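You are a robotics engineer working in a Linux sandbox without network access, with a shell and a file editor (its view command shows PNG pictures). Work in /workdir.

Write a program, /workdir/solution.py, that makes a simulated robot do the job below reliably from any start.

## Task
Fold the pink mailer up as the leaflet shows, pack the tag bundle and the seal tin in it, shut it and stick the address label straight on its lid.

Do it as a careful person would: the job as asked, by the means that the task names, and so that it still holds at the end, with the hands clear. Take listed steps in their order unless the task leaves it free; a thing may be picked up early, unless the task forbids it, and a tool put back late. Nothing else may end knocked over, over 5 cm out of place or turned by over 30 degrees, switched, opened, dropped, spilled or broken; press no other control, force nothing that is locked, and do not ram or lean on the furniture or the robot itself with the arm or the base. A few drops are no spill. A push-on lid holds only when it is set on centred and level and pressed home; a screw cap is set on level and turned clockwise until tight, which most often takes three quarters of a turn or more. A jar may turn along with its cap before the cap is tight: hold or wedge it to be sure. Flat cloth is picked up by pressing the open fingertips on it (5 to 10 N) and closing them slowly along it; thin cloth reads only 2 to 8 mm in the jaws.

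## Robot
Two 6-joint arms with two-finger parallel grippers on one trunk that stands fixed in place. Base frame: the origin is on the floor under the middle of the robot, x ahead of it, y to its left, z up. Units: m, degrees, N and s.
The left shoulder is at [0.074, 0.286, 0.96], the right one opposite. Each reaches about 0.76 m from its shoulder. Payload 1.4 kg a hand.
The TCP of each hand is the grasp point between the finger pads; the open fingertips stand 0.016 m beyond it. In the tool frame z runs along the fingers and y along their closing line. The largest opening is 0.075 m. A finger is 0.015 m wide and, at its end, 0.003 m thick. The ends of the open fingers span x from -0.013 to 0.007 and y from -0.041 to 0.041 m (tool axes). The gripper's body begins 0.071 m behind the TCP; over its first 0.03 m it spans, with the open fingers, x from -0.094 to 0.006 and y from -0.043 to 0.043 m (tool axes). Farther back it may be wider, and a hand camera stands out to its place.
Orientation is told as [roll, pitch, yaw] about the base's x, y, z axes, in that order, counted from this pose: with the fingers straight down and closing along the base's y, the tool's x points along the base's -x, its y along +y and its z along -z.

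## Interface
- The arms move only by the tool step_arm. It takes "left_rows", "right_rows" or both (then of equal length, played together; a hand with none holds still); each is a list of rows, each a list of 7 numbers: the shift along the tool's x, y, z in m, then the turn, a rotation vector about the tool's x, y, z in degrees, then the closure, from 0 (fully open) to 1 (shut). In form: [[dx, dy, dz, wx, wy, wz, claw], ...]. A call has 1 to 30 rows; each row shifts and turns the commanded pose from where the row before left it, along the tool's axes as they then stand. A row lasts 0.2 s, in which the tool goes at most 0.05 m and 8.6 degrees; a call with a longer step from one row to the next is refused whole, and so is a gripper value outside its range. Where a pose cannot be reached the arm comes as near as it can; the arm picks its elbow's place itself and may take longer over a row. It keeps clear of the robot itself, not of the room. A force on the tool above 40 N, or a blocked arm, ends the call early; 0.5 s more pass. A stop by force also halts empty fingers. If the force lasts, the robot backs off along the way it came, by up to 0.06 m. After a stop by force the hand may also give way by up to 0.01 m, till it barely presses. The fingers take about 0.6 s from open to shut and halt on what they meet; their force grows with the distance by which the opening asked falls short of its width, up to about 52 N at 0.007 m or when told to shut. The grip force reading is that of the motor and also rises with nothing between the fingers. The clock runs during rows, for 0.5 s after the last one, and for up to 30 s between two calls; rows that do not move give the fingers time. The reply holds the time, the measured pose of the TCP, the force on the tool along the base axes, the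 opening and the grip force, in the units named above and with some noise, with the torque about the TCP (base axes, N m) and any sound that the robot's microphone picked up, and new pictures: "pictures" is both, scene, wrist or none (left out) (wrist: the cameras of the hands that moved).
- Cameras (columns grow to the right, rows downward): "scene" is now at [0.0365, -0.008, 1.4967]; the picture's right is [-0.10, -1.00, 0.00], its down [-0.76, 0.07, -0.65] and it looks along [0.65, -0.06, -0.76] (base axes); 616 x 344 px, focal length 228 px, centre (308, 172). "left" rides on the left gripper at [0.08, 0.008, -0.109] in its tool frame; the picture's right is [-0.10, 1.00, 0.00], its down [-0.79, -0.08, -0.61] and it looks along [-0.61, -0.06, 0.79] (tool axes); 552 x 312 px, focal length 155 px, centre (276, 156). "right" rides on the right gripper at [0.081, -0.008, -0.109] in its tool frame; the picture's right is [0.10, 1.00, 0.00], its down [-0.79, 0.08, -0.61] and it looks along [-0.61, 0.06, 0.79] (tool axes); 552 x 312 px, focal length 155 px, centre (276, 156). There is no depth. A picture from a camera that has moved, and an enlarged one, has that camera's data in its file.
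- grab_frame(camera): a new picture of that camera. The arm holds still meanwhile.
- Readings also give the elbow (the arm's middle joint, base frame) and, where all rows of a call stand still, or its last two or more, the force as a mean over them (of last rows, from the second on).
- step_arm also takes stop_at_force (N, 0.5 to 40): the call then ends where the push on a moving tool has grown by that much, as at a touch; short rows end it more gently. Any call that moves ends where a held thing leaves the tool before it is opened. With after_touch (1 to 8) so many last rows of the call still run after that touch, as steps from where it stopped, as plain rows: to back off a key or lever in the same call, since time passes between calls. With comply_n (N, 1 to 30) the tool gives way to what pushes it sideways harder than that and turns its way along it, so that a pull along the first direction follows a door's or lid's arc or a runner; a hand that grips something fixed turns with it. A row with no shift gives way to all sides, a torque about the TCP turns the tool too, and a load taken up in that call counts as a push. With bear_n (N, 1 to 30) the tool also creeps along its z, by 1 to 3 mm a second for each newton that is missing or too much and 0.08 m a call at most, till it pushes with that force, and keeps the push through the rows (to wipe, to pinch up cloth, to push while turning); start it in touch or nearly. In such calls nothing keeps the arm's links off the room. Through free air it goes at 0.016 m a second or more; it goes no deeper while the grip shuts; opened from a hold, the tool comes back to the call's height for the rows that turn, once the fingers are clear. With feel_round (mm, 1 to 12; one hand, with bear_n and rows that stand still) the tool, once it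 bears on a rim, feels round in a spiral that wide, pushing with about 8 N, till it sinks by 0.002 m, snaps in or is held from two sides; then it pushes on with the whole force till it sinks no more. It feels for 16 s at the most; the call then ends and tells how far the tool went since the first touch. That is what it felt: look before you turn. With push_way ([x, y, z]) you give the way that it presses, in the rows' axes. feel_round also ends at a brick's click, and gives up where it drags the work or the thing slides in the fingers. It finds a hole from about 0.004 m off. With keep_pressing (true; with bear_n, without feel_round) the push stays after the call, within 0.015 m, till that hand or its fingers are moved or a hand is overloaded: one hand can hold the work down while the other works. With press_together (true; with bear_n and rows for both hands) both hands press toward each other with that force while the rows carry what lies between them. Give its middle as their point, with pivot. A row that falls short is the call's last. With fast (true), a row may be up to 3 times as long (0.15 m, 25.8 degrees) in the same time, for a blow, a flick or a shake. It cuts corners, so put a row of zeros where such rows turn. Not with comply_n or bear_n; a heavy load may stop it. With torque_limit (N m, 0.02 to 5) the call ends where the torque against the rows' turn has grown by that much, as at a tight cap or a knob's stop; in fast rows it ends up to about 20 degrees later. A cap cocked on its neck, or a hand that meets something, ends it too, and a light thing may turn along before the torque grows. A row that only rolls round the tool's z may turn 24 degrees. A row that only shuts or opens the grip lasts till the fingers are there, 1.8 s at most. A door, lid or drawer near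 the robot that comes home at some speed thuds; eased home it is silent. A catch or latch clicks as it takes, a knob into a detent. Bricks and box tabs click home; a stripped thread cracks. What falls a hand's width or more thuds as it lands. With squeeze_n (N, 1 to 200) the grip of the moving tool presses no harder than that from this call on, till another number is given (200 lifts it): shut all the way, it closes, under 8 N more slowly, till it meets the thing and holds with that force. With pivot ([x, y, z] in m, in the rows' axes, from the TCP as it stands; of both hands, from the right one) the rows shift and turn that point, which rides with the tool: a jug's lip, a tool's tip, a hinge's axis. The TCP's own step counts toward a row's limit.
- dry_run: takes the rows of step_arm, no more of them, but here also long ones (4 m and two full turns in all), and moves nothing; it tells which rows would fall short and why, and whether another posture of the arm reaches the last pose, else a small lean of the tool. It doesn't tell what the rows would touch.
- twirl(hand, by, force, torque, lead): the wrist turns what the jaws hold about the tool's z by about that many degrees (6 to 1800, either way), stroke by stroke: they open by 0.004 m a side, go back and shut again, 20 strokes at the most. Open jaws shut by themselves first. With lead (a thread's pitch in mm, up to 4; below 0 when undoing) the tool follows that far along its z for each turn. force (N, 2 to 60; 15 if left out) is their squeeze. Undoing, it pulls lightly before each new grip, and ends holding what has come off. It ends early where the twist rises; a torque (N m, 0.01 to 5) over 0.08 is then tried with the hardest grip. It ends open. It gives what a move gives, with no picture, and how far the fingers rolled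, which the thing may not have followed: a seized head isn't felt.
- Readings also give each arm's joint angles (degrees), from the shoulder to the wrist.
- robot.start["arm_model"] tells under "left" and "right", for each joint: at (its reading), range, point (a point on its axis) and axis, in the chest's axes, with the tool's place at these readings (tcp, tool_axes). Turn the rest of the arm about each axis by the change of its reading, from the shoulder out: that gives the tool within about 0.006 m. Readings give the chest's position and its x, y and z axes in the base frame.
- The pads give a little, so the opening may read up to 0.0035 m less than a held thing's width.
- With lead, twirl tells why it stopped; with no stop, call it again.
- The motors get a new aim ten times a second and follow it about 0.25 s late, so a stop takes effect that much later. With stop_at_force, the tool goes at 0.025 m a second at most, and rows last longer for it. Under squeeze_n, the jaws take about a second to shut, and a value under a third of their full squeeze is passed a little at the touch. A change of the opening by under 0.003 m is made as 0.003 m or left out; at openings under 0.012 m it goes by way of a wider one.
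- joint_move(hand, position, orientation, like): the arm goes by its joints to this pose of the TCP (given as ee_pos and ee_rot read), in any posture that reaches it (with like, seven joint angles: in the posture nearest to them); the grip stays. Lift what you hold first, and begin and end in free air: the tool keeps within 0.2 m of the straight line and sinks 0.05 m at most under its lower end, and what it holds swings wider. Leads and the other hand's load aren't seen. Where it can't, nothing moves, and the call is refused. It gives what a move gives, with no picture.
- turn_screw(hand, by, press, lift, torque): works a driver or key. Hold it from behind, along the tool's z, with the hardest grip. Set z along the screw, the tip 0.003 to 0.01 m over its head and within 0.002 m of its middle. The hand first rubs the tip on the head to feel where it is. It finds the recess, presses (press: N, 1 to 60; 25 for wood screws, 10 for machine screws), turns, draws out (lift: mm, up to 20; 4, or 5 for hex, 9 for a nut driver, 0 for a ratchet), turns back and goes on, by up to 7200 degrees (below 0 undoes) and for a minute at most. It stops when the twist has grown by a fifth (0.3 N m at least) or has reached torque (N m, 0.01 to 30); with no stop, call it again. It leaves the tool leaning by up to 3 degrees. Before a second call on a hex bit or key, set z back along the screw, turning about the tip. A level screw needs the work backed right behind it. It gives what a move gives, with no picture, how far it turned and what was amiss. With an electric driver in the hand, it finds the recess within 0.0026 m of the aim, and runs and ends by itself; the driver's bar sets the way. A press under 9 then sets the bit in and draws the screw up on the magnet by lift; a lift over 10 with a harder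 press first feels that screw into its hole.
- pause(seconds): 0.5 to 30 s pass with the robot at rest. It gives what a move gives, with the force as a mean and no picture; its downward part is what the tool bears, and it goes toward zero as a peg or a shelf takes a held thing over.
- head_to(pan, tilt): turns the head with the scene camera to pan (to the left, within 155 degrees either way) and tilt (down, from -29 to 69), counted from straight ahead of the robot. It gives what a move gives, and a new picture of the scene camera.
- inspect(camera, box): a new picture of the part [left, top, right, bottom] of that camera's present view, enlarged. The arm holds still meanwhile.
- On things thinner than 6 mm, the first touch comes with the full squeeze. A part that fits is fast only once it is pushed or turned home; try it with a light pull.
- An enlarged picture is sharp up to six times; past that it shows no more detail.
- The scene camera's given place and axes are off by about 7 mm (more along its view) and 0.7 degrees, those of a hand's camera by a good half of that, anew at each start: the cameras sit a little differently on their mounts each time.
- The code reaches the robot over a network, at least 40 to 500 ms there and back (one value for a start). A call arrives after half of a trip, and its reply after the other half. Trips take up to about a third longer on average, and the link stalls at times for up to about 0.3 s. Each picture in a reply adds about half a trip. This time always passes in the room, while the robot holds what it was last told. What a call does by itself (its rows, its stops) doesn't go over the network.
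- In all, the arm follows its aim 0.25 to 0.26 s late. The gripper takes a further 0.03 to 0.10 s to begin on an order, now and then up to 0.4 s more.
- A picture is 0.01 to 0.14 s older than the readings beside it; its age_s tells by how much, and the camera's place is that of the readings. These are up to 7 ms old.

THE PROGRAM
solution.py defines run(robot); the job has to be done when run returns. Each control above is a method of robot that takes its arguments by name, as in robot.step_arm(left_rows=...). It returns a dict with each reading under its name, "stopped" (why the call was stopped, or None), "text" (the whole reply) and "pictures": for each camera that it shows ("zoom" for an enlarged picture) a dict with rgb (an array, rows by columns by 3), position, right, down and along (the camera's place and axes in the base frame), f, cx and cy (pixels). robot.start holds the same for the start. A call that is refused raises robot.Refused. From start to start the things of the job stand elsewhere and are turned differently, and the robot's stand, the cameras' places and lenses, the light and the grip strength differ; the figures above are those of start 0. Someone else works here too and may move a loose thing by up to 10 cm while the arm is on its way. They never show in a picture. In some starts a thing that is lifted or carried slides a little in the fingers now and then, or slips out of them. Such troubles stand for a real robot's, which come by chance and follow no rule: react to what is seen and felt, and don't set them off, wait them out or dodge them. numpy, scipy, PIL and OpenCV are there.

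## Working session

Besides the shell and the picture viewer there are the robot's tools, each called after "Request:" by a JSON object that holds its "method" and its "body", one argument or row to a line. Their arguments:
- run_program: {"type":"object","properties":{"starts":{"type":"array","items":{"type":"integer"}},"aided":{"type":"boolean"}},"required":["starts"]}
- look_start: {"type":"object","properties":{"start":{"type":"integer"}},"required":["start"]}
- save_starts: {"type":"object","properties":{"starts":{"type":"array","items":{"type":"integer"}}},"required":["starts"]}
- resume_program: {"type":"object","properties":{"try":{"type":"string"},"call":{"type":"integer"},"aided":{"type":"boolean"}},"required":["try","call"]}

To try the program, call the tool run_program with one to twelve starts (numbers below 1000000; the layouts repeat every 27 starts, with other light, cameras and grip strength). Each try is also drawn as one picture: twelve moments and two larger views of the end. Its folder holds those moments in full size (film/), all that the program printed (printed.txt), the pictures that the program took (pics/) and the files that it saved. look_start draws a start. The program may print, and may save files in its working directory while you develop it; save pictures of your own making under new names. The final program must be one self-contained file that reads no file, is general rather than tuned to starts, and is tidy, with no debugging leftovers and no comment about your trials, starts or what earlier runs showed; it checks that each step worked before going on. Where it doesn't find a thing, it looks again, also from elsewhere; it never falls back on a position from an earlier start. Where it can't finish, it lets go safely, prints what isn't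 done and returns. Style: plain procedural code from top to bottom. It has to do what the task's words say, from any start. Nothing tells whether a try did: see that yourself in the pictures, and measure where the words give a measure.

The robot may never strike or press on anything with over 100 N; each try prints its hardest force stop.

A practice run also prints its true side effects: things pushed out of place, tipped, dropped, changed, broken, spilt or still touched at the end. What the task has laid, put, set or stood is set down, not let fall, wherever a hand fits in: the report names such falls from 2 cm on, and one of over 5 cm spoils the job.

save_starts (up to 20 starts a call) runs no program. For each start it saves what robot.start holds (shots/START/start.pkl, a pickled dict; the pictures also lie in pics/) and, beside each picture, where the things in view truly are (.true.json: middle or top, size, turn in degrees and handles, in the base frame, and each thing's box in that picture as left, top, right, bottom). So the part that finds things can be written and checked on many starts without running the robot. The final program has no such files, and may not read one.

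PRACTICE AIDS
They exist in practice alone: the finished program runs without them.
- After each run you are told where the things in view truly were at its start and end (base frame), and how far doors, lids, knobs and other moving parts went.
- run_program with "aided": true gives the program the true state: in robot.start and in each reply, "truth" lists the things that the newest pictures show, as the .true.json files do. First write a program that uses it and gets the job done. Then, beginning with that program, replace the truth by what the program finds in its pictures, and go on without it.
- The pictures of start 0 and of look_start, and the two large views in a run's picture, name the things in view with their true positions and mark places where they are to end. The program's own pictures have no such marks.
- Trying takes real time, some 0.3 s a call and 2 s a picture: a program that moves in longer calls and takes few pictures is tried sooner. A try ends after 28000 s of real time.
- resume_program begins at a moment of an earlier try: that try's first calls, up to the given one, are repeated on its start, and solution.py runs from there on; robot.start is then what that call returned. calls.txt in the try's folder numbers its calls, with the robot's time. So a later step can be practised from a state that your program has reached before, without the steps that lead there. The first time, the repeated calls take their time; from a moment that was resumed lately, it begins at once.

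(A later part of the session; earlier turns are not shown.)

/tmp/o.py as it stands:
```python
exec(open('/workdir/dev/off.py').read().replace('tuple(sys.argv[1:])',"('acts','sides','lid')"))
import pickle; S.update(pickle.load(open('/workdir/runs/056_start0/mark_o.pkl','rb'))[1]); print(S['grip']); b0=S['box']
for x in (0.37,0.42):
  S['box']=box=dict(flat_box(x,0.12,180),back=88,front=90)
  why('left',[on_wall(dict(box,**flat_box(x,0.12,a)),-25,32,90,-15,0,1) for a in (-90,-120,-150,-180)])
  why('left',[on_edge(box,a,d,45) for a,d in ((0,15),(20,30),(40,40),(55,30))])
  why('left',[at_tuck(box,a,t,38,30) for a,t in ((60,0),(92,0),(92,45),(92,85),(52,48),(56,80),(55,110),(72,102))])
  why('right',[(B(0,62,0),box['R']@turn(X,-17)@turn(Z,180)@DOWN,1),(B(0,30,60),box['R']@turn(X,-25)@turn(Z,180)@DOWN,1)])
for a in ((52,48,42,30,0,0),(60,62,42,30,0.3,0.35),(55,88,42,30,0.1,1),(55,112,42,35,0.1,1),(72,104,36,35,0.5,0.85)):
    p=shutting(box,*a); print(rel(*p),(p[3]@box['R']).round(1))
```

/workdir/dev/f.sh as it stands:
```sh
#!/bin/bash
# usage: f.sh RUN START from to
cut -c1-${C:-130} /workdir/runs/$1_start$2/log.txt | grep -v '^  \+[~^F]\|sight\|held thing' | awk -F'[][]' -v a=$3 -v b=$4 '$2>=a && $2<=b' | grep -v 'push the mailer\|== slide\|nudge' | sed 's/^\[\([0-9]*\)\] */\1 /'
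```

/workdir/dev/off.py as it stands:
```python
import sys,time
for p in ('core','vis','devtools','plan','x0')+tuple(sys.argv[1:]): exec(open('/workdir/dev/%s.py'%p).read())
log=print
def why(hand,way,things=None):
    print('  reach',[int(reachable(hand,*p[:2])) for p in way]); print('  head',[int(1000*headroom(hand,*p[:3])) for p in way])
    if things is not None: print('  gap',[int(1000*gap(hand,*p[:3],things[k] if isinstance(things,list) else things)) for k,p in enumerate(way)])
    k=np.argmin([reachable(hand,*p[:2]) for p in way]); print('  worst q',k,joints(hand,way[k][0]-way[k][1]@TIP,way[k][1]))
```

View /tmp/m.png

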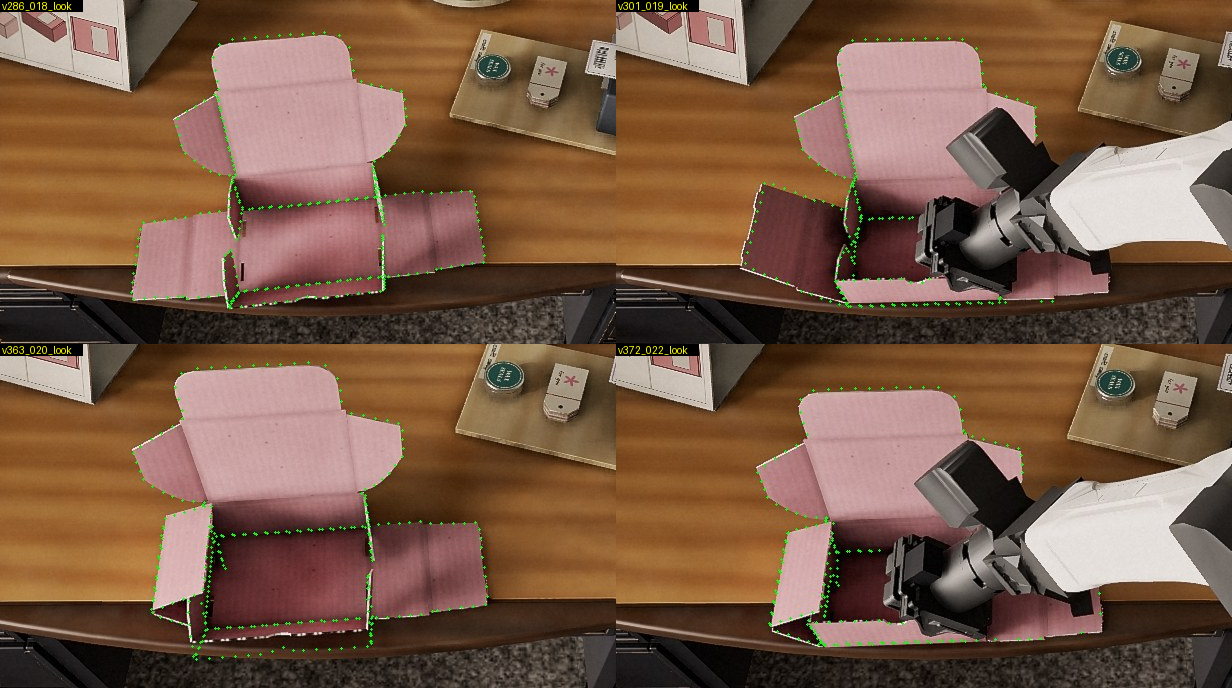

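```bash
cd /workdir; cat dev/hooks.py; cat dev/o.py
```

```text
import pickle,base64,time,os,traceback,sys
from PIL import Image
np.set_printoptions(precision=3,suppress=True,linewidth=190)
BLOBS=[]
DEV=dict(n=0,pic=0,skip=None,stop=None,truth=[],t=time.time())
def log(*a):
    with open('log.txt','a') as f: print('[%d]'%DEV['n'],*a,file=f)
def log_if(c,*a):
    if c: log(*a)
def log_trace(e):
    if not isinstance(e,RuntimeError): log('TRACE',traceback.format_exc()[-900:])
class Counted:
    def __init__(s,robot): s._r=robot; s.start=robot.start; s.Refused=robot.Refused
    def __getattr__(s,name):
        def call(**kw):
            r=getattr(s._r,name)(**kw); DEV['n']+=1
            if isinstance(r,dict):
                if 'truth' in r and r.get('pictures'): DEV['truth']=r['truth']
                for l in r['text'].split('\n'):
                    if 'heard' in l: log('  SOUND',l)
                open('raw.txt','a').write('[%d] F %s %s %s\n'%(DEV['n'],[int(np.linalg.norm(r[h+'_ft_force'])) for h in HANDS if h+'_ft_force' in r],name,[l[:150] for l in r['text'].split('\n') if not re.match('(left|right|chest|head|t:)',l)]))
                if r.get('stopped'): log('  stopped:',r['stopped'][:90])
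                if re.search("other arm|robot's body",r['text']): log('  ~ANGLES',[r.get(h+'_joint angles') for h in HANDS],[r.get(h+'_finger_gap') for h in HANDS],re.search("other arm|robot's body",r['text'])[0])
            return r
        return call
SHORT={n:''.join(w[0] for w in n.split()).upper() if ' ' in n else n for n in CREASES}; SHORT.update({'left wing':'LG','right wing':'RG'})
TN={'front':'front wall','back':'back wall','lid':'lid','tuck':'tuck flap'}
for w in HANDS: TN.update({w+' front ear':w+' front ear',w+' back ear':w+' back ear',w+' wall':w+' outer wall',w+' rim':w+' wall top',w+' lining':w+' inner wall',w+' wing':w+' lid wing'})
def true_parts():
    T={t['name'].replace('pink mailer ',''):t for t in DEV['truth']}; m=T.get('pink mailer')
    if m and 'back wall' not in T and m['tilt']<3:
        kids=[n for n in ('left back ear','right back ear') if n in T]
        if kids:
            b=dict(lying_at(*m['centre'][:2],m['yaw']),**dict.fromkeys(CREASES,0)); b.update({n:T[n]['now'] for n in kids})
            def off(a): return sum((spot(dict(b,back=a),n,(109.4 if 'right' in n else -109.4),85.3)[2]-T[n]['centre'][2])**2+((spot(dict(b,back=a),n,(109.4 if 'right' in n else -109.4),85.3)-T[n]['centre'])@b['R'][:,1])**2 for n in kids)
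            T['back wall']=dict(now=min(range(0,180),key=off)+0.01)
    return T
def true_text(box=None):
    T=true_parts(); s=''
    if 'pink mailer' in T: m=T['pink mailer']; s+='T(%d %d %d %d t%d) '%(*[round(1000*v) for v in m['centre']],m['yaw'],m['tilt'])
    for n in CREASES:
        t=T[TN[n]]['now'] if TN[n] in T else None; e=box[n] if box else None
        if (n in S['locked'] and box) or max(abs(t or 0),abs(e or 0))<3: continue
        s+=' %s %s'%(SHORT[n],'?' if t is None else '%.0f'%t)+('' if e is None or (t is not None and abs(e-t)<3.5) else '/%.0f'%e)
    return s
def save(im,tag):
    DEV['pic']+=1; Image.fromarray(np.ascontiguousarray(im)).save('v%03d_%03d_%s.jpg'%(DEV['n'],DEV['pic'],tag),quality=88)
def light(cam): return {k:cam[k] for k in ('p','R','f','centre','rgb','robot') if k in cam}
def log_picture(cam,tag,box=None):
    im=np.array(cam['rgb'])
    if box:
        for u in visible_borders(box,cam)[1][::2]: cv2.circle(im,tuple(np.round(u).astype(int)),1,(0,255,0),-1)
    save(im,tag)
    if tag!='look': log('   ',tag,true_text())
def log_look(cam,guesses,ranges,tilt,quality):
    b=S['box']; log('  look (%d %d %d t%d) %.2f'%(*(b['p'][:2]*1000).round(),round(heading(b['R'])),round(tilt_of(b)),quality['share']),true_text(b)); log_picture(cam,'look',b)
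    pickle.dump(dict(cam=light(cam),guesses=guesses,ranges=ranges,tilt=tilt,locked=set(S['locked']),truth=DEV['truth'],box=b),open('look%03d.pkl'%DEV['n'],'wb'))
def log_peek(tag='peek'):
    if DEV.get('peek',1): log_picture(snapshot(S['box']['p']+0.05*Z,0.15),tag)
def log_lag(hand,tag): log('    %s %s lag'%(tag,hand),(lag(hand)@S['box']['R']*1000).round().astype(int),'push %.1f'%np.linalg.norm(S[hand]['push']))
def log_survey(cam):
    T=true_parts(); L=S['label']; t=T.get('address label'); log('survey label',L['p'][:2],round(heading(L['R'])),'%.2f'%L['score'],t and (t['centre'][:2],t['yaw']),'edge',S['edge'][0][1].round(3),S['edge'][1].round(3))
    if S['left']['flaws'] is not USUAL_FLAWS:
        im=np.array(cam['rgb']); z=snapshot(placed(L,np.array([0,-0.08,-0.04])),0.16); pickle.dump(dict(cam=light(cam),zoom=light(z),truth=DEV['truth'],box=S['box'],label=L),open('survey.pkl','wb'))
        for u in project(cam,S['room'][:,:3]): cv2.circle(im,tuple(np.round(u).astype(int)),1,(255,0,0),-1)
        cv2.line(im,*[tuple(project(cam,S['edge'][0]*S['edge'][1]+np.cross(Z,S['edge'][0])*y+Z*DESK).astype(int)) for y in (-0.3,0.4)],(0,255,255)); save(im,'room')
def log_sight(name,cam,thing):
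    t=true_parts().get(name); log('  sight',name,(thing['p']*1000).round(),round(heading(thing['R'])),'%.2f'%thing['score'],t and ((np.array(t['centre'])*1000).round(),t['yaw'],t['tilt']))
    im=np.array(cam['rgb'])
    for u in project(cam,goods_balls(name,thing)[:,:3]-0.012*Z) if name in GOODS else project(cam,placed(thing,block((-30,0,30),(-42.5,0,42.5),[0]))): cv2.circle(im,tuple(np.round(np.clip(u,-999,9999)).astype(int)),1,(255,0,0),-1)
    save(im,'sight'); pickle.dump(dict(cam=light(cam),name=name,thing=thing,truth=DEV['truth'],label=S['label'],box=S['box']),open('sight%03d.pkl'%DEV['n'],'wb'))
def log_label(tag):
    cam=snapshot(S['box']['p']+0.06*Z,0.11); save(cam['rgb'],tag); T=true_parts(); t,m=T.get('address label'),T.get('pink mailer')
    if t and m: log('  LABEL',tag,((np.array(t['centre'])-m['centre'])@turn(Z,m['yaw'])*1000).round(),'yaw',wrapped(t['yaw']-m['yaw'],180),'tilt',t['tilt'],t.get('foot_top_z'))
def log_flaws(views,before,flaws,count):
    log('flaws',count,flaws['left'][10:13]*1000,flaws['right'][10:13]*1000); pickle.dump(dict(views=[dict(v,cam=light(v['cam'])) for v in views],box=before),open('views.pkl','wb'))
def step(tag,action,*a,**k):
    if DEV['skip']:
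        if DEV['skip']!=tag: return
        DEV['skip']=None
    st={k:v for k,v in S.items() if k not in('robot','reply')}; st['reply']={k:v for k,v in S['reply'].items() if k not in ('pictures','truth')}
    pickle.dump((DEV['n'],tag,st),open('mark_%s.pkl'%tag,'wb')); log('#### %s  t=%.0f real=%.0f'%(tag,S['reply'].get('t',0),time.time()-DEV['t']))
    if DEV['stop']==tag: raise KeyboardInterrupt
    action(*a,**k)
_run=run
def print(*a,_print=print,**k):
    _print(*a,**k)
    if 'file' not in k and re.match('Not done|The ',str(a[0])): log('RESULT',*a)
def run(robot):
    robot=Counted(robot)
    if BLOBS:
        import zlib
        DEV['n'],DEV['skip'],st=min((pickle.loads(zlib.decompress(base64.b64decode(b))) for b in BLOBS),key=lambda b:abs(b[2]['reply'].get('t',0)-robot.start.get('t',0))+sum(np.abs(np.subtract(b[2]['reply'][h+'_joint angles'],robot.start.get(h+'_joint angles',0))).sum() for h in HANDS)*('left_joint angles' in robot.start)); log('resumed',st['reply'].get('t'),robot.start.get('t')); S.update(st,robot=robot); S.setdefault('seen',True); S.setdefault('tried',[]); S['head']['rgb']=np.zeros((344,616,3),'u1')
    else: begin(robot)
    try: globals().get('experiment',dev_job)(); log('FINISHED real=%.0f'%(time.time()-DEV['t']))
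    except KeyboardInterrupt: log('HALT')
    except Exception: log('FAILED',traceback.format_exc()[-(90 if 'could not' in traceback.format_exc()[-90:] else 700):])
    if DEV.get('away',1): robot.head_to(pan=150,tilt=-25)
def dev_job():
    if not BLOBS: return _run(S['robot'])
    step('ready',get_ready)
    for f in ('fold_up','pack_up','shut_up','label_up'):
        if f in globals(): globals()[f]()
_insist=insist
def insist(what,done,action,*a,**k):
    if DEV.get('once',1) and 'slide' not in what and 'turn' not in what and 'place' not in what: k['tries']=DEV.get('once',1)
    _insist(what,done,action,*a,**k)
import sys,time,pickle,glob,json,os
from PIL import Image
for p in sorted(glob.glob('/workdir/src/*.py')): exec(compile(open(p).read(),p,'exec'))
np.set_printoptions(precision=3,suppress=True,linewidth=190)
log=print
def mark(*a): pass
def draw(box,cam,k=1):
    im=cv2.resize(np.ascontiguousarray(cam['rgb']),None,fx=k,fy=k,interpolation=cv2.INTER_CUBIC)
    for u in visible_borders(box,cam)[1]: cv2.circle(im,tuple(np.round((u+0.5)*k-0.5).astype(int)),1,(0,255,0),-1)
    return im
def sheet(ims,cols,path='/tmp/m.png',scale=1):
    ims=list(ims); ims+=[ims[0]*0]*(-len(ims)%cols); im=np.vstack([np.hstack(ims[k:k+cols]) for k in range(0,len(ims),cols)]); Image.fromarray(cv2.resize(im,None,fx=scale,fy=scale,interpolation=cv2.INTER_AREA)).save(path)
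def why(hand,way,things=None):
    print('  reach',[int(reachable(hand,*p[:2])) for p in way]); print('  head',[int(1000*headroom(hand,*p[:3])) for p in way])
    if things is not None: print('  gap',[int(1000*gap(hand,*p[:3],things[k] if isinstance(things,list) else things)) for k,p in enumerate(way)])
    k=np.argmin([reachable(hand,*p[:2]) for p in way]); print('  worst q',k,joints(hand,way[k][0]-way[k][1]@TIP,way[k][1]))
def log_if(*a): pass
def restore(f):
    n,tag,st=pickle.load(open(f,'rb')); S.update(st); S.setdefault('tried',[]); S.setdefault('refused',[]); [S[h].setdefault('plate',0.164) for h in HANDS]
def rel(p,R,*_): return '(%d,%d,%d l%d,%d x%d,%d,%d)'%(*((p-S['box']['p'])@S['box']['R']*1000),*(-R[:,2]@S['box']['R']*10)[:2].round(),*(R[:,0]@S['box']['R']*10).round())
def pic(f):
    j=json.load(open(f[:-4]+'.json')); j['rgb']=np.array(Image.open(f).convert('RGB')); return camera(j)
```

```bash
cd /workdir; cat src/f_cal.py src/d_see.py
```

```text
#= Finding the arms' flaws
def hand_camera(view,flaws):
    """The camera of a view, placed as the flawed arm truly holds it."""
    hand,cam=view['hand'],view['cam']; tip,R=view['reading']; true_tip,true_R=tip_pose(hand,true_joints(hand,joints(hand,tip,R),flaws,view['sense']))
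    return dict(cam,p=true_tip+true_R@((cam['p']-tip)@R+flaws[10:13]),R=true_R@rotation(flaws[13:])@R.T@cam['R'])
def flaws_from(views,box):
    """Both arms' flaws and the blank's true place, from the hand cameras' views of the blank."""
    centre=spot(box,'base',0,50); usual=np.r_[USUAL_FLAWS,USUAL_FLAWS,0,0,0]; spread=np.r_[FLAW_SPREAD,FLAW_SPREAD,0.008,0.008,0.8]; x=np.zeros(len(usual))
    def parts(x):
        values=usual+x*spread
        return dict(left=values[:16],right=values[16:32]),np.r_[values[32:34],0,0,0,values[34]]
    def errors(x,seen):
        flaws,drift=parts(x); found=[x]
        for view,cam,doubt in seen:
            cam,expected=shifted(cam,drift,centre),hand_camera(view,flaws[view['hand']]); R=cam['R']@expected['R'].T
            found.append(np.r_[cam['p']+R@(centre-expected['p'])-centre,rotation_vector(R)]/doubt)
        return np.concatenate(found)
    for reaches in ((20,12,12,8,4,3),(8,5,3,3)):
        flaws,drift=parts(x); seen=[]
        for view in views:
            cam=shifted(hand_camera(view,flaws[view['hand']]),-drift,centre)
            if not x.any(): cam=dict(cam,p=cam['p']+box['p']-best_places(box,cam,0.05,[0])[0]['p'])
            change,quality=fit(lambda change:(box,shifted(cam,change,centre)),np.zeros(6),[0.015]*3+[4]*3,reaches)
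            if quality['agreeing']>50: seen.append((view,shifted(cam,change,centre),np.hypot(quality['doubt']/2,[0.0012]*3+[0.3]*3)))
        x=least_squares(errors,x,args=(seen,),loss='cauchy',f_scale=3,max_nfev=12).x
    flaws,drift=parts(x); sound=np.abs(errors(x,seen)[len(x):]).reshape(-1,6).max(1)<5
    counts=[sum(ok for ok,(view,*_) in zip(sound,seen) if view['hand']==hand) for hand in HANDS]
    return flaws,dict(box,p=centre+turn(Z,drift[5])@(box['p']-centre)+drift[:3],R=turn(Z,drift[5])@box['R']),min(counts)
def viewpoints(hand,centre,count,slant=25):
    """Stances of widely differing joint angles from which the hand's camera looks down on a place."""
    chance=np.random.default_rng(0); things=thinned(np.r_[around(hand),raised(card(S['box']))])
    for steep,far in ((0.72,0.32),(0.6,0.38),(0.45,0.46)):
        axes=STANCES[chance.integers(len(STANCES),size=6000)]; sight=axes@turn(Y,-slant)[:,2]
        tips=centre-sight*chance.uniform(0.22,far,(len(axes),1))-axes@[0.08,0,-0.125]+chance.normal(0,0.03,sight.shape)
        fine=(sight[:,2]<-steep)&(tips[:,2]>DESK+0.07)&(reachable(hand,tips,axes)>10); tips,axes=tips[fine],axes[fine]
        if fine.any(): fine=(headroom(hand,tips,axes,0)>0.05)&(gap(hand,tips,axes,0,things)>0.05); tips,axes=tips[fine],axes[fine]
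        if len(tips)>=3*count: break
    if len(tips)<count: raise RuntimeError('the %s hand cannot look from there'%hand)
    rays=centre-tips-axes@[0.08,0,-0.125]; q=joints(hand,tips,axes)*[2,1.5,1,1,1,0.6]; chosen=[np.argmin(rays[:,2]/np.linalg.norm(rays,axis=1)+np.abs(q[:,5])/1000)]
    while len(chosen)<count: chosen.append(cdist(q,q[chosen]).min(1).argmax())
    return [(tips[k],axes[k],0) for k in chosen]
def hand_view(hand):
    """A picture of a hand's camera, with the readings that go with it."""
    wait(0.5); picture=S['robot'].grab_frame(camera=hand)['pictures'][hand]
    return dict(hand=hand,reading=reading(hand),sense=S[hand]['sense'],cam=prepared(camera(picture)))
def seen_by(hand): return hand_camera(hand_view(hand),S[hand]['flaws'])
def rest_head(box):
    """Find how the head camera truly sits, given where the blank truly lies."""
    S['head flaw']=(np.zeros(6),Z); cam=snapshot(*middle_of(box,S['head'])); centre=spot(box,'base',0,50)
    near=best_places(box,cam,0.06,[0])[0]; first=np.r_[box['p']-near['p'],0,0,0]
    change,quality=fit(lambda change:(box,shifted(cam,change,centre)),first,[0.03]*3+[2]*3,(12,12,8,5,3,3))
    S['head flaw']=(change,centre); log('head',change*[1e3,1e3,1e3,1,1,1],quality)
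    return quality['agreeing']>100
#= Fitting the mailer to a picture
def camera(picture):
    axes=Rotation.from_matrix(np.array([picture['right'],picture['down'],picture['along']]).T).as_matrix()
    return dict(p=np.array(picture['position'],float),R=axes,f=picture['f'],centre=np.array([picture['cx'],picture['cy']])-0.5,rgb=picture['rgb'])
def shifted(cam,change,about):
    """The camera moved by change[:3] and turned by change[3:] about a point."""
    R=rotation(change[3:6])
    return dict(cam,R=R@cam['R'],p=about+R@(cam['p']-about)+change[:3])
def project(cam,points):
    local=(points-cam['p'])@cam['R']
    return cam['centre']+cam['f']*local[...,:2]/np.maximum(local[...,2:],1e-3)
def blur(image,sigma): return cv2.GaussianBlur(image,(0,0),sigma)
def tints(rgb):
    """Red and blue against green, less the cast that shows on the wood, and the brightness."""
    r,g,b=cv2.split(blur(rgb.astype('f4'),0.7)); red,blue,light=(r-g)/(r+g+20),(b-g)/(b+g+20),(r+g+b)/3
    wood=(red-blue>0.28)&(red+blue<0)&(light>55); cast=float(np.median((red+blue)[wood]))/2+0.043 if wood.mean()>0.02 else 0
    return red-cast,blue-cast,light
def lines(image,floor):
    """Edges as doubled-angle vectors, so that both flanks of a thin line add up."""
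    dy,dx=np.gradient(image)
    return np.dstack([dx*dx-dy*dy,2*dx*dy])/(dx*dx+dy*dy+floor**2)[...,None]
def prepared(cam):
    """The camera with its picture sorted into pink card, wood, edges and what the robot hides."""
    red,blue,light=tints(cam['rgb']); magenta=np.clip(red+blue,-0.12,0.16)
    pink=ramp(magenta,0.02,0.08)*ramp(red,0.01,0.05)*ramp(light,15,30)
    wood=ramp(red-blue,0.14,0.24)*ramp(-magenta,-0.02,0.02)*ramp(light,35,55)
    near=cv2.dilate(blur(pink,1),np.ones((7,7)))[...,None]; edges=(lines(np.log(light+15),0.045)+lines(pink,0.15))*near
    robot=cv2.morphologyEx((cam.get('robot',0)*(pink+wood<0.4)).astype('u1'),cv2.MORPH_OPEN,np.ones((3,3)))
    return dict(cam,pink=pink,wood=wood,magenta=magenta,edges=blur(edges,0.8),wide_edges=blur(edges,2)*1.5,worth=(pink-0.25-0.75*wood)*(1-robot),hidden=cv2.dilate(robot,np.ones((7,7))))
def silhouette(placed,cam,shrink=1):
    mask=np.zeros(np.array(cam['rgb'].shape[:2])//shrink,'u1')
    for name,(R,p) in placed.items():
        corners=PANELS[name]['outline']@R.T+p
        if ((corners-cam['p'])@cam['R'][:,2]).min()>0.01: cv2.fillPoly(mask,[np.round(((project(cam,corners)+0.5)/shrink-0.5)*16).astype('i4')],1,shift=4)
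    return mask
def border_points(box,cam):
    """The panels' rotations and shifts, and their borders on the faces toward the camera."""
    R,p=map(np.array,zip(*frames(box).values())); facing=R[:,:,2]*np.sign(np.sum(R[:,:,2]*(cam['p']-p),1))[:,None]
    return R,p,np.einsum('nij,nj->ni',R[OWNER],BORDER)+(p+facing*CARD/2)[OWNER]
def visible_borders(box,cam):
    """The border points that show as edges: indices, pixels, outward normals, length in pixels."""
    R,p,points=border_points(box,cam); eye=np.einsum('kji,kj->ki',R,cam['p']-p)[:,None]; rays=(points-cam['p'])@R
    share=-eye[...,2]/(rays[...,2]+1e-9); hidden=((share>0)&(share<0.9985)&(panel_at(eye+share[...,None]*rays)==np.arange(len(R))[:,None])).any(0)
    uv=project(cam,points); outward=np.einsum('nij,nj->ni',R[OWNER],OUTWARD)
    along=project(cam,points+0.001*np.cross(R[OWNER,:,2],outward))-uv; length=np.linalg.norm(along,axis=1)+1e-9
    normal=along[:,::-1]*[1,-1]/length[:,None]; normal*=np.sign(np.sum(normal*(project(cam,points+0.001*outward)-uv),1))[:,None]
    smooth=(BEYOND>=0)&(np.sum(R[OWNER,:,2]*R[BEYOND,:,2],1)>0.9); height,width=cam['pink'].shape
    inside=(uv>4).all(1)&(uv<[width-5,height-5]).all(1)&((points-cam['p'])@cam['R'][:,2]>0.03)
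    i=np.flatnonzero(inside&~hidden&~smooth); i=i[cam['hidden'][tuple(uv[i,::-1].astype(int).T)]==0]
    return i,uv[i],normal[i],length[i]*np.where(BEYOND[i]<0,6,3)
def edge_strength(edges,uv,normal):
    pixel=np.round(uv).astype(int); found=edges[np.clip(pixel[...,1],0,len(edges)-1),np.clip(pixel[...,0],0,edges.shape[1]-1)]
    return found[...,0]*(normal[...,0]**2-normal[...,1]**2)+found[...,1]*2*normal[...,0]*normal[...,1]
def likeness(box,cam):
    """How well a state of the mailer explains the picture's pink area and edges."""
    _,uv,normal,length=visible_borders(box,cam); cell=tuple((uv[:,::-1]/2).astype(int).T)
    # Borders that fall on one another share the edge that they lie on.
    crowd=np.zeros(np.array(cam['pink'].shape)//2,'f4'); np.add.at(crowd,cell,length); length=length/np.maximum(1,blur(crowd,1.6)[cell]*2)
    return length@(np.minimum(edge_strength(cam['wide_edges'],uv,normal),0.7)-0.22)+0.12*cv2.sumElems(silhouette(frames(box),cam)*cam['worth'])[0]
def matches(box,cam,reach,inner):
    """For each visible border point, the nearest edge of the picture across it."""
    i,uv,normal,_=visible_borders(box,cam); mask=silhouette(frames(box),cam).astype('f4'); steps=np.arange(-reach-4,reach+4.1,0.5)
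    outline=(sample(mask,uv+2.5*normal)<0.1)&(sample(mask,uv+5*normal)<0.1)&(sample(mask,uv-2.5*normal)>0.9)
    path=uv[:,None]+steps[:,None]*normal[:,None]; magenta,pink,wood=(sample(cam[k],path) for k in ('magenta','pink','wood'))
    drop=(magenta[:,6:-10]-magenta[:,10:-6])/0.15*pink[:,2:-14]*(1-pink[:,14:-2])*(0.5*inner+wood[:,14:-2])
    strength=np.where(outline[:,None],drop,0.6*inner*edge_strength(cam['edges'],path[:,8:-8],normal[:,None]))
    steps=steps[8:-8]; peak=np.argmax(strength*(1-0.4*(steps/reach)**2),1); weight=np.maximum(strength,0)**2*(np.abs(steps-steps[peak,None])<1.6)
    offset=weight@steps/(weight.sum(1)+1e-9); good=strength.max(1)>0.25
    return dict(i=i[good],uv=(uv+offset[:,None]*normal)[good],normal=normal[good],weight=np.where(outline,1,0.4)[good],tried=int((outline|inner).sum()))
def fit(make,x,spread,reaches,inner=False):
    """Refine the numbers x, from which make() builds a mailer and a camera, on the edges."""
    x=np.array(x,float); spread=np.array(spread,float); first=x.copy(); identity=np.eye(len(x))
    def errors(x,found):
        box,cam=make(x)
        return np.sum((project(cam,border_points(box,cam)[2][found['i']])-found['uv'])*found['normal'],1)
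    for reach in reaches:
        found=matches(*make(x),reach,inner); error=errors(x,found); change=np.zeros(len(x))
        slopes=np.array([(errors(x+0.01*step,found)-error)/0.01 for step in np.diag(spread)]).T
        for scale in np.maximum(reach/np.array([2,4,8]),[1.2,1,0.8]):
            weight=found['weight']/(1+((error+slopes@change)/scale)**2)**2/max(scale,1.5)**2; certainty=slopes.T@(slopes*weight[:,None])+identity
            change=-np.linalg.solve(certainty,slopes.T@(weight*error)+(x-first)/spread)
        x=x+change*spread
    agreeing=int(np.sum(np.abs(error+slopes@change)<1.5))
    return x,dict(agreeing=agreeing,share=agreeing/max(found['tried'],1),doubt=np.sqrt(np.diag(np.linalg.inv(certainty)))*spread)
def slid(box,x,y,yaw): return dict(box,p=box['p']+[x,y,0],R=turn(Z,yaw)@box['R'])
def best_places(box,cam,reach,yaws):
    """For each turn of the mailer, the shift within reach at which its silhouette fits best."""
    worth=cv2.resize(cam['worth'],None,fx=0.25,fy=0.25,interpolation=cv2.INTER_AREA); middle=box['p']+0.03*Z
    per_metre=(project(cam,middle+0.01*np.array([X,Y]))-project(cam,middle))/0.01/4; pad=int(reach*np.abs(per_metre).max())+1
    padded=np.pad(worth,pad); shifts=np.dstack(np.meshgrid(*[np.arange(-pad,pad+1)]*2))@np.linalg.inv(per_metre); far=np.linalg.norm(shifts,axis=2)>reach; found=[]
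    for yaw in yaws:
        mask=silhouette(frames(slid(box,0,0,yaw)),cam,4).astype('f4'); score=cv2.matchTemplate(padded,mask,cv2.TM_CCORR)-1e6*far
        found.append((score.max(),slid(box,*shifts.reshape(-1,2)[score.argmax()],yaw)))
    return [state for _,state in sorted(found,key=lambda f:-f[0])]
def scanned(box,name,angles,merit,onward=None):
    """The best angle for one crease; the onward crease may bend back to make up for it."""
    states=[dict(box,**{name:angle}) for angle in [box[name],*angles]]
    if onward: states+=[dict(box,**{name:box[name]+step,onward:box[onward]-share*step}) for step in (-30,-24,-18,-12,-6,6,12,18) for share in (0.7,1,1.3)]
    return max(states,key=merit)
def refined(box,cam,spreads,reaches):
    def make(x): return dict(tipped(slid(box,*x[:3]),x[3]),**dict(zip(CREASES,x[4:]))),cam
    x,quality=fit(make,[0,0,0,0]+[box[n] for n in CREASES],spreads,reaches,True)
    return make(x)[0],quality
def estimate(guesses,cam,moved,tilt=0.01):
    """The state of the mailer in a picture. The creases that were moved may have any angle."""
    guess=guesses[0]; free=sorted((n for n in CREASES if n not in S['locked'] and (n in moved or guess[n] or not n.endswith(('rim','lining')))),key=lambda n:n not in moved)
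    spreads=[0.02,0.02,5,tilt]+[6 if n in moved else 3 if n in free else 0.01 for n in CREASES]; onward={'back':'lid','lid':'tuck'}
    def merit(box): return likeness(box,cam)-sum((0.1 if n in moved else 0.3 if guess[n] else 0.6)*abs(box[n]-guess[n])+max(0,min(0,guess[n])-box[n]-3) for n in free)
    def improved(box,names,step):
        for name in names:
            angles=np.arange(min(0,guess[name])-12,126,step) if name in moved else box[name]+step*np.array([-4,-3,-2,-1,1,2,3,4])
            box=scanned(box,name,angles,merit,onward.get(name) if box[name]>10 else None)
        box=max([box]+best_places(box,cam,0.02,(-6,-3,0,3,6))[:2],key=merit)
        return refined(box,cam,spreads,(8,5,3))
    rough=[improved(box,[n for n in free if n in moved or abs(guess[n])>12],6) for box in guesses+best_places(guess,cam,0.04,range(-18,19,3))[:1]]
    box,quality=max(rough,key=lambda option:merit(option[0]))
    for step in (6,3): box,quality=improved(box,free,step)
    return dict(box,**{n:0 for n in free if abs(box[n])<7 and (n!='lid' or box['back']<66)}),quality
```

```bash
cd /workdir; ls runs/105_start132 | grep -v '^v\|^look\|^sight\|^mark'; sed -n 305,356p runs/105_start132/calls.txt | cut -c1-200; sed -n 305,330p runs/105_start132/raw.txt | cut -c1-200
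```

```text
calls.txt
film
film.png
log.txt
pics
printed.txt
raw.txt
solution.py
survey.pkl
305 725.4 s step_arm
306 727.4 s step_arm
307 729.8 s step_arm
308 730.8 s step_arm
309 731.6 s step_arm
310 733.2 s step_arm
311 734.6 s step_arm
312 736.0 s step_arm
313 737.0 s step_arm
314 740.4 s step_arm
315 742.3 s step_arm
316 745.5 s step_arm
317 748.3 s step_arm
318 750.9 s step_arm
319 752.5 s step_arm
320 753.9 s step_arm
321 755.4 s step_arm
322 757.1 s step_arm
323 758.5 s step_arm
324 759.9 s step_arm
325 761.6 s step_arm
326 763.4 s step_arm
327 765.9 s step_arm
328 769.5 s step_arm
329 771.6 s step_arm
330 774.6 s step_arm
331 777.4 s step_arm
332 779.0 s step_arm
333 780.4 s step_arm
334 781.9 s step_arm
335 783.8 s step_arm
336 785.2 s step_arm
337 786.6 s step_arm
338 788.1 s step_arm
339 790.0 s step_arm
340 792.6 s step_arm
341 796.2 s step_arm
342 798.0 s step_arm
343 801.7 s step_arm
344 804.5 s step_arm
345 806.8 s step_arm
346 809.0 s step_arm
347 810.6 s step_arm
348 812.0 s step_arm
349 813.4 s step_arm
350 815.4 s step_arm
351 816.8 s step_arm
352 818.2 s step_arm
353 820.1 s step_arm
354 822.1 s step_arm
355 823.3 s step_arm
356 824.9 s step_arm
[305] F [4, 9] step_arm []
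[306] F [13, 10] step_arm []
[307] F [6, 10] step_arm []
[308] F [4, 9] step_arm []
[309] F [3, 9] step_arm []
[310] F [4, 9] step_arm []
[311] F [6, 8] step_arm []
[312] F [5, 9] step_arm []
[313] F [10, 10] step_arm []
[314] F [15, 10] step_arm []
[315] F [1, 1] step_arm ['stopped in row 5 (left hand): the held thing left the tool; the commanded pose is now the measured one']
[316] F [3, 9] step_arm []
[317] F [1, 1] step_arm ['stopped in row 7 (left hand): the held thing left the tool; the commanded pose is now the measured one']
[318] F [4, 9] step_arm []
[319] F [1, 10] step_arm []
[320] F [8, 10] step_arm []
[321] F [0, 1] step_arm ['stopped in row 4 (left hand): the held thing left the tool; the commanded pose is now the measured one']
[322] F [4, 9] step_arm []
[323] F [4, 10] step_arm []
[324] F [7, 10] step_arm []
[325] F [1, 0] step_arm ['stopped in row 4 (left hand): the held thing left the tool; the commanded pose is now the measured one']
[326] F [4, 9] step_arm []
[327] F [2, 9] step_arm []
[328] F [13, 9] step_arm []
[329] F [0, 1] step_arm ['stopped in row 6 (left hand): the held thing left the tool; the commanded pose is now the measured one']
[330] F [3, 10] step_arm []
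```

```bash
cd /workdir; C=200 dev/f.sh 105 132 372 900 | grep -v stopped | head -60; for d in runs/10[345]_start*/; do echo -n "$(basename $d) "; grep -A1 '#### back' -B1 $d/log.txt | head -1 | cut -c1-70 | tr '\n' ' '; grep 'heard $\|heard heard' $d/log.txt | cut -c1-16 | tr '\n' ' '; echo; done
```

```text
372 poor look 0.57 T(407 165 751 -88 t0)  front 90 back 83 lid -4 RFE 84/91 RBE 83 LFE 88 LBE 87/101 LW 50 LR ?/89 LL 63/19 LG ?/26
372 look (424 149 -90 t0) 0.57 T(407 165 751 -88 t0)  front 90 back 83 lid -4 RFE 84/91 RBE 83 LFE 88 LBE 87/101 LW 50 LR ?/89 LL 63/19 LG ?/26
372 push the back wall upright cost 0.7
423 heard 
432 look (442 149 -88 t0) 0.69 T(426 167 751 -86 t0)  front 54/39 back 85 RFE ?/90 RBE ?/86 LFE 87 LBE 87/108 LW 51 LR 43/19 LL 64/89 LG 14
433 look (442 149 -88 t0) 0.68 T(426 167 751 -86 t0)  front 54/39 back 85 lid 1/-5 RFE ?/90 RBE ?/87 LFE 87/92 LBE 87/112 LW 51 LR 43/16 LL 64/92 LG 14
433 == close the left side
433 close the left side cost 0.7
433 hold the mailer cost 20.8
438 grip right front [ 0.02  -0.088  0.   ] opening 0.0011
441 poor look 0.53 T(405 168 751 -88 t0)  front 91 back 84 RFE 84/90 RBE 83/87 LFE 88 LBE 87/107 LW 50/55 LR ?/12 LL 63/93 LG ?/18
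441 look (420 152 -90 t0) 0.53 T(405 168 751 -88 t0)  front 91 back 84 RFE 84/90 RBE 83/87 LFE 88 LBE 87/107 LW 50/55 LR ?/12 LL 63/93 LG ?/18
441 push the back wall upright cost 0.7
492 heard 
501 look (439 155 -88 t0) 0.67 T(422 172 751 -86 t0)  front 54/41 back 83 RFE ?/89 RBE ?/88 LFE 87 LBE 87 LW 51 LR 43/93 LL 64/15 LG 14/19
502 look (439 155 -88 t0) 0.70 T(422 172 751 -86 t0)  front 54/40 back 83/88 lid 1/-4 RFE ?/90 RBE ?/88 LFE 87 LBE 87 LW 51 LR 43/91 LL 64/19 LG 14
502 == close the left side
502 close the left side cost 0.7
502 hold the mailer cost 20.3
507 grip right front [ 0.02  -0.088  0.   ] opening 0.0011
510 poor look 0.51 T(405 167 751 -88 t0)  front 91 back 83 RFE 83/96 RBE 83/88 LFE 88 LBE 87 LW 50 LR ?/91 LL 63/17 LG ?/18
510 look (419 151 -90 t0) 0.51 T(405 167 751 -88 t0)  front 91 back 83 RFE 83/96 RBE 83/88 LFE 88 LBE 87 LW 50 LR ?/91 LL 63/17 LG ?/18
510 push the back wall upright cost 0.7
562 heard 
571 look (439 153 -89 t0) 0.66 T(423 171 751 -87 t0)  front 54/42 back 84 RFE ?/88 RBE ?/87 LFE 87/93 LBE 87/109 LW 51 LR 43/90 LL 64/18 LG 14/21
572 look (440 153 -89 t0) 0.68 T(423 171 751 -87 t0)  front 54/42 back 84 lid 1/-4 RFE ?/89 RBE ?/87 LFE 87/92 LBE 87/108 LW 51 LR 43/91 LL 64/19 LG 14
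572 SNAG fold the mailer up : could not close the left side
572 #### back  t=1298 real=2672
572 #### half  t=1298 real=2672
572 #### front  t=1298 real=2672
572 #### over  t=1298 real=2672
572 #### bright  t=1298 real=2672
572 #### bleft  t=1298 real=2672
572 #### lean  t=1298 real=2672
572 == lean the lid back
572 lean the lid back cost 10.2
576 grip right right back ear [ 0.112  0.084 -0.   ] opening 0.0011
584 bend left lag [ 0 -1  1] push 1.8
592 poor look 0.60 T(445 181 751 -97 t0)  front 53/18 back 85 lid ?/-21 RFE ?/90 RBE ?/86 LFE 87/92 LBE 87/82 LW 50/43 LR 43/93 LL 64/21 LG 12
594 look (462 161 -99 t0) 0.60 T(445 181 751 -97 t0)  front 53/18 back 85 lid ?/-21 RFE ?/90 RBE ?/86 LFE 87/92 LBE 87/82 LW 50/43 LR 43/93 LL 64/21 LG 12
594 #### fright  t=1356 real=2774
594 #### fleft  t=1356 real=2774
594 #### sleft  t=1356 real=2774
594 == close the left side
594 close the left side cost 0.7
594 hold the mailer cost 34.1
599 grip right front [ 0.02  -0.088  0.   ] opening 0.0
599 SNAG close the left side : the right jaws are empty
605 look (493 156 -91 t0) 0.67 T(476 176 751 -89 t0)  front 53/0 back 82 lid ?/-23 RFE ?/90 RBE ?/85 LFE 87/91 LBE 87/82 LW 50/45 LR 43/88 LL 64/24 LG 12
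605 == close the left side
605 close the left side cost 0.7
605 hold the mailer cost 45.0
605 SNAG close the left side : found no room to hold the mailer
606 look (492 156 -91 t0) 0.68 T(476 176 751 -89 t0)  front 53/0 back 82 lid ?/-25 RFE ?/89 RBE ?/85 LFE 87/92 LBE 87/82 LW 50/45 LR 43/81 LL 64/32 LG 12/26
606 == close the left side
606 close the left side cost 0.7
606 hold the mailer cost 43.8
611 grip right front [ 0.04  -0.088  0.   ] opening 0.0011
614 poor look 0.63 T(404 164 752 -88 t1)  front 91 back 80 lid ?/-18 RFE 82/89 RBE 80/85 LFE 88 LBE 87/83 LW 50 LR ?/70 LL 62/33 LG ?/25
614 look (417 150 -89 t0) 0.63 T(404 164 752 -88 t1)  front 91 back 80 lid ?/-18 RFE 82/89 RBE 80/85 LFE 88 LBE 87/83 LW 50 LR ?/70 LL 62/33 LG ?/25
103_start108 [76]   look (430 129 -102 t0) 0.95 T(428 124 751 -103 t0)  [291] heard hear [333] heard hear 
103_start109 [182]   look (364 219 -88 t0) 0.92 T(359 221 751 -87 t0)  [434] heard hear [476] heard hear 
103_start110 [76]   look (390 97 -115 t0) 0.94 T(400 95 751 -115 t0)  [347] heard hear [386] heard hear 
103_start111 [75]   look (452 179 -90 t0) 0.99 T(440 185 751 -89 t0)  [333] heard hear [376] heard hear 
103_start112 [75]   look (463 205 -123 t0) 0.81 T(462 206 751 -123 t0)  [353] heard hear [411] heard hear 
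103_start113 [158]   look (403 124 -78 t0) 0.82 T(406 131 751 -77 t0)  [400] heard hear [446] heard hear 
103_start114 [157]   look (437 275 -88 t0) 0.88 T(417 292 751 -86 t0)  
103_start115 [157]   look (360 205 -82 t0) 0.89 T(360 198 751 -83 t0)  [382] heard hear [424] heard hear 
103_start116 [76]   look (342 181 -94 t0) 0.90 T(343 175 751 -96 t0)  [313] heard hear [352] heard hear 
103_start117 [75]   look (462 92 -60 t0) 0.99 T(466 95 751 -59 t0)  [351] heard hear [399] heard hear 
103_start118 [76]   look (356 186 -104 t0) 0.94 T(363 185 751 -104 t0)  
103_start119 [75]   look (447 34 -89 t0) 0.70 T(455 35 751 -88 t0)  [425] heard hear [468] heard hear 
104_start120 [75]   look (379 211 -127 t0) 0.97 T(377 214 751 -128 t0)  [333] heard hear [376] heard hear 
104_start121 [76]   look (392 204 -127 t0) 0.85 T(398 198 751 -128 t0)  [332] heard hear [382] heard hear 
104_start122 [75]   look (461 94 -75 t0) 0.99 T(464 89 751 -75 t0)  [331] heard hear [371] heard hear 
104_start123 [76]   look (336 177 -89 t0) 0.80 T(342 173 751 -91 t0)  [304] heard hear [346] heard hear 
104_start124 [76]   look (452 109 -121 t0) 0.98 T(445 118 751 -119 t0)  [329] heard hear [368] heard hear 
104_start125 [75]   look (359 175 -163 t0) 0.92 T(377 166 751 -164 t0)  [356] heard hear [399] heard hear 
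104_start126 [75]   look (350 7 -106 t0) 0.92 T(355 10 751 -105 t0)  
104_start127 [169]   look (401 245 -83 t0) 0.88 T(410 233 751 -86 t0)  [399] heard hear [440] heard hear 
104_start128 [76]   look (329 156 -106 t0) 0.86 T(333 152 751 -107 t0)  [318] heard hear [366] heard hear 
104_start129 [76]   look (427 226 -86 t0) 0.71 T(441 218 751 -87 t0)  [319] heard hear [368] heard hear 
104_start130 [180]   look (367 202 -88 t0) 0.70 T(354 214 751 -86 t0)  
104_start131 [76]   look (486 156 -105 t0) 0.95 T(474 174 751 -103 t0)  
105_start132 [75]   look (459 206 -106 t0) 0.76 T(443 227 751 -105 t0)  [354] heard  [423] heard  [492] heard  [562] heard  [666] heard  [737] heard  
105_start133 [75]   look (425 129 -70 t0) 0.97 T(433 135 751 -70 t0)  [289] heard hear [331] heard hear 
105_start134 [75]   look (487 100 5 t0) 0.91 T(504 99 751 4 t0)  [346] heard hear [389] heard hear 
105_start139 [75]   look (463 203 -123 t0) 0.82 T(462 206 751 -123 t0)  [384] heard  [453] heard  [523] heard  [589] heard  
105_start141 [157]   look (436 277 -88 t0) 0.73 T(418 293 751 -86 t0)  [406] heard hear [446] heard hear 
105_start145 [76]   look (357 187 -104 t0) 0.98 T(363 185 751 -104 t0)  [348] heard hear [391] heard hear 
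105_start146 [75]   look (447 33 -89 t0) 0.82 T(455 35 751 -88 t0)  [365] heard hear [407] heard hear 
105_start147 [76]   look (377 213 -127 t0) 0.89 T(377 214 751 -128 t0)  [328] heard hear [369] heard hear 
105_start149 [76]   look (460 94 -75 t0) 0.98 T(464 89 751 -75 t0)  [303] heard hear [345] heard hear 
105_start153 [75]   look (351 7 -105 t0) 0.92 T(355 10 751 -105 t0)  [312] heard hear [379] heard hear 
105_start157 [180]   look (369 198 -88 t0) 0.84 T(356 209 751 -86 t0)  [407] heard hear [452] heard hear 
105_start158 [75]   look (487 156 -105 t0) 0.95 T(474 174 751 -103 t0)  [321] heard hear [364] heard hear 
```

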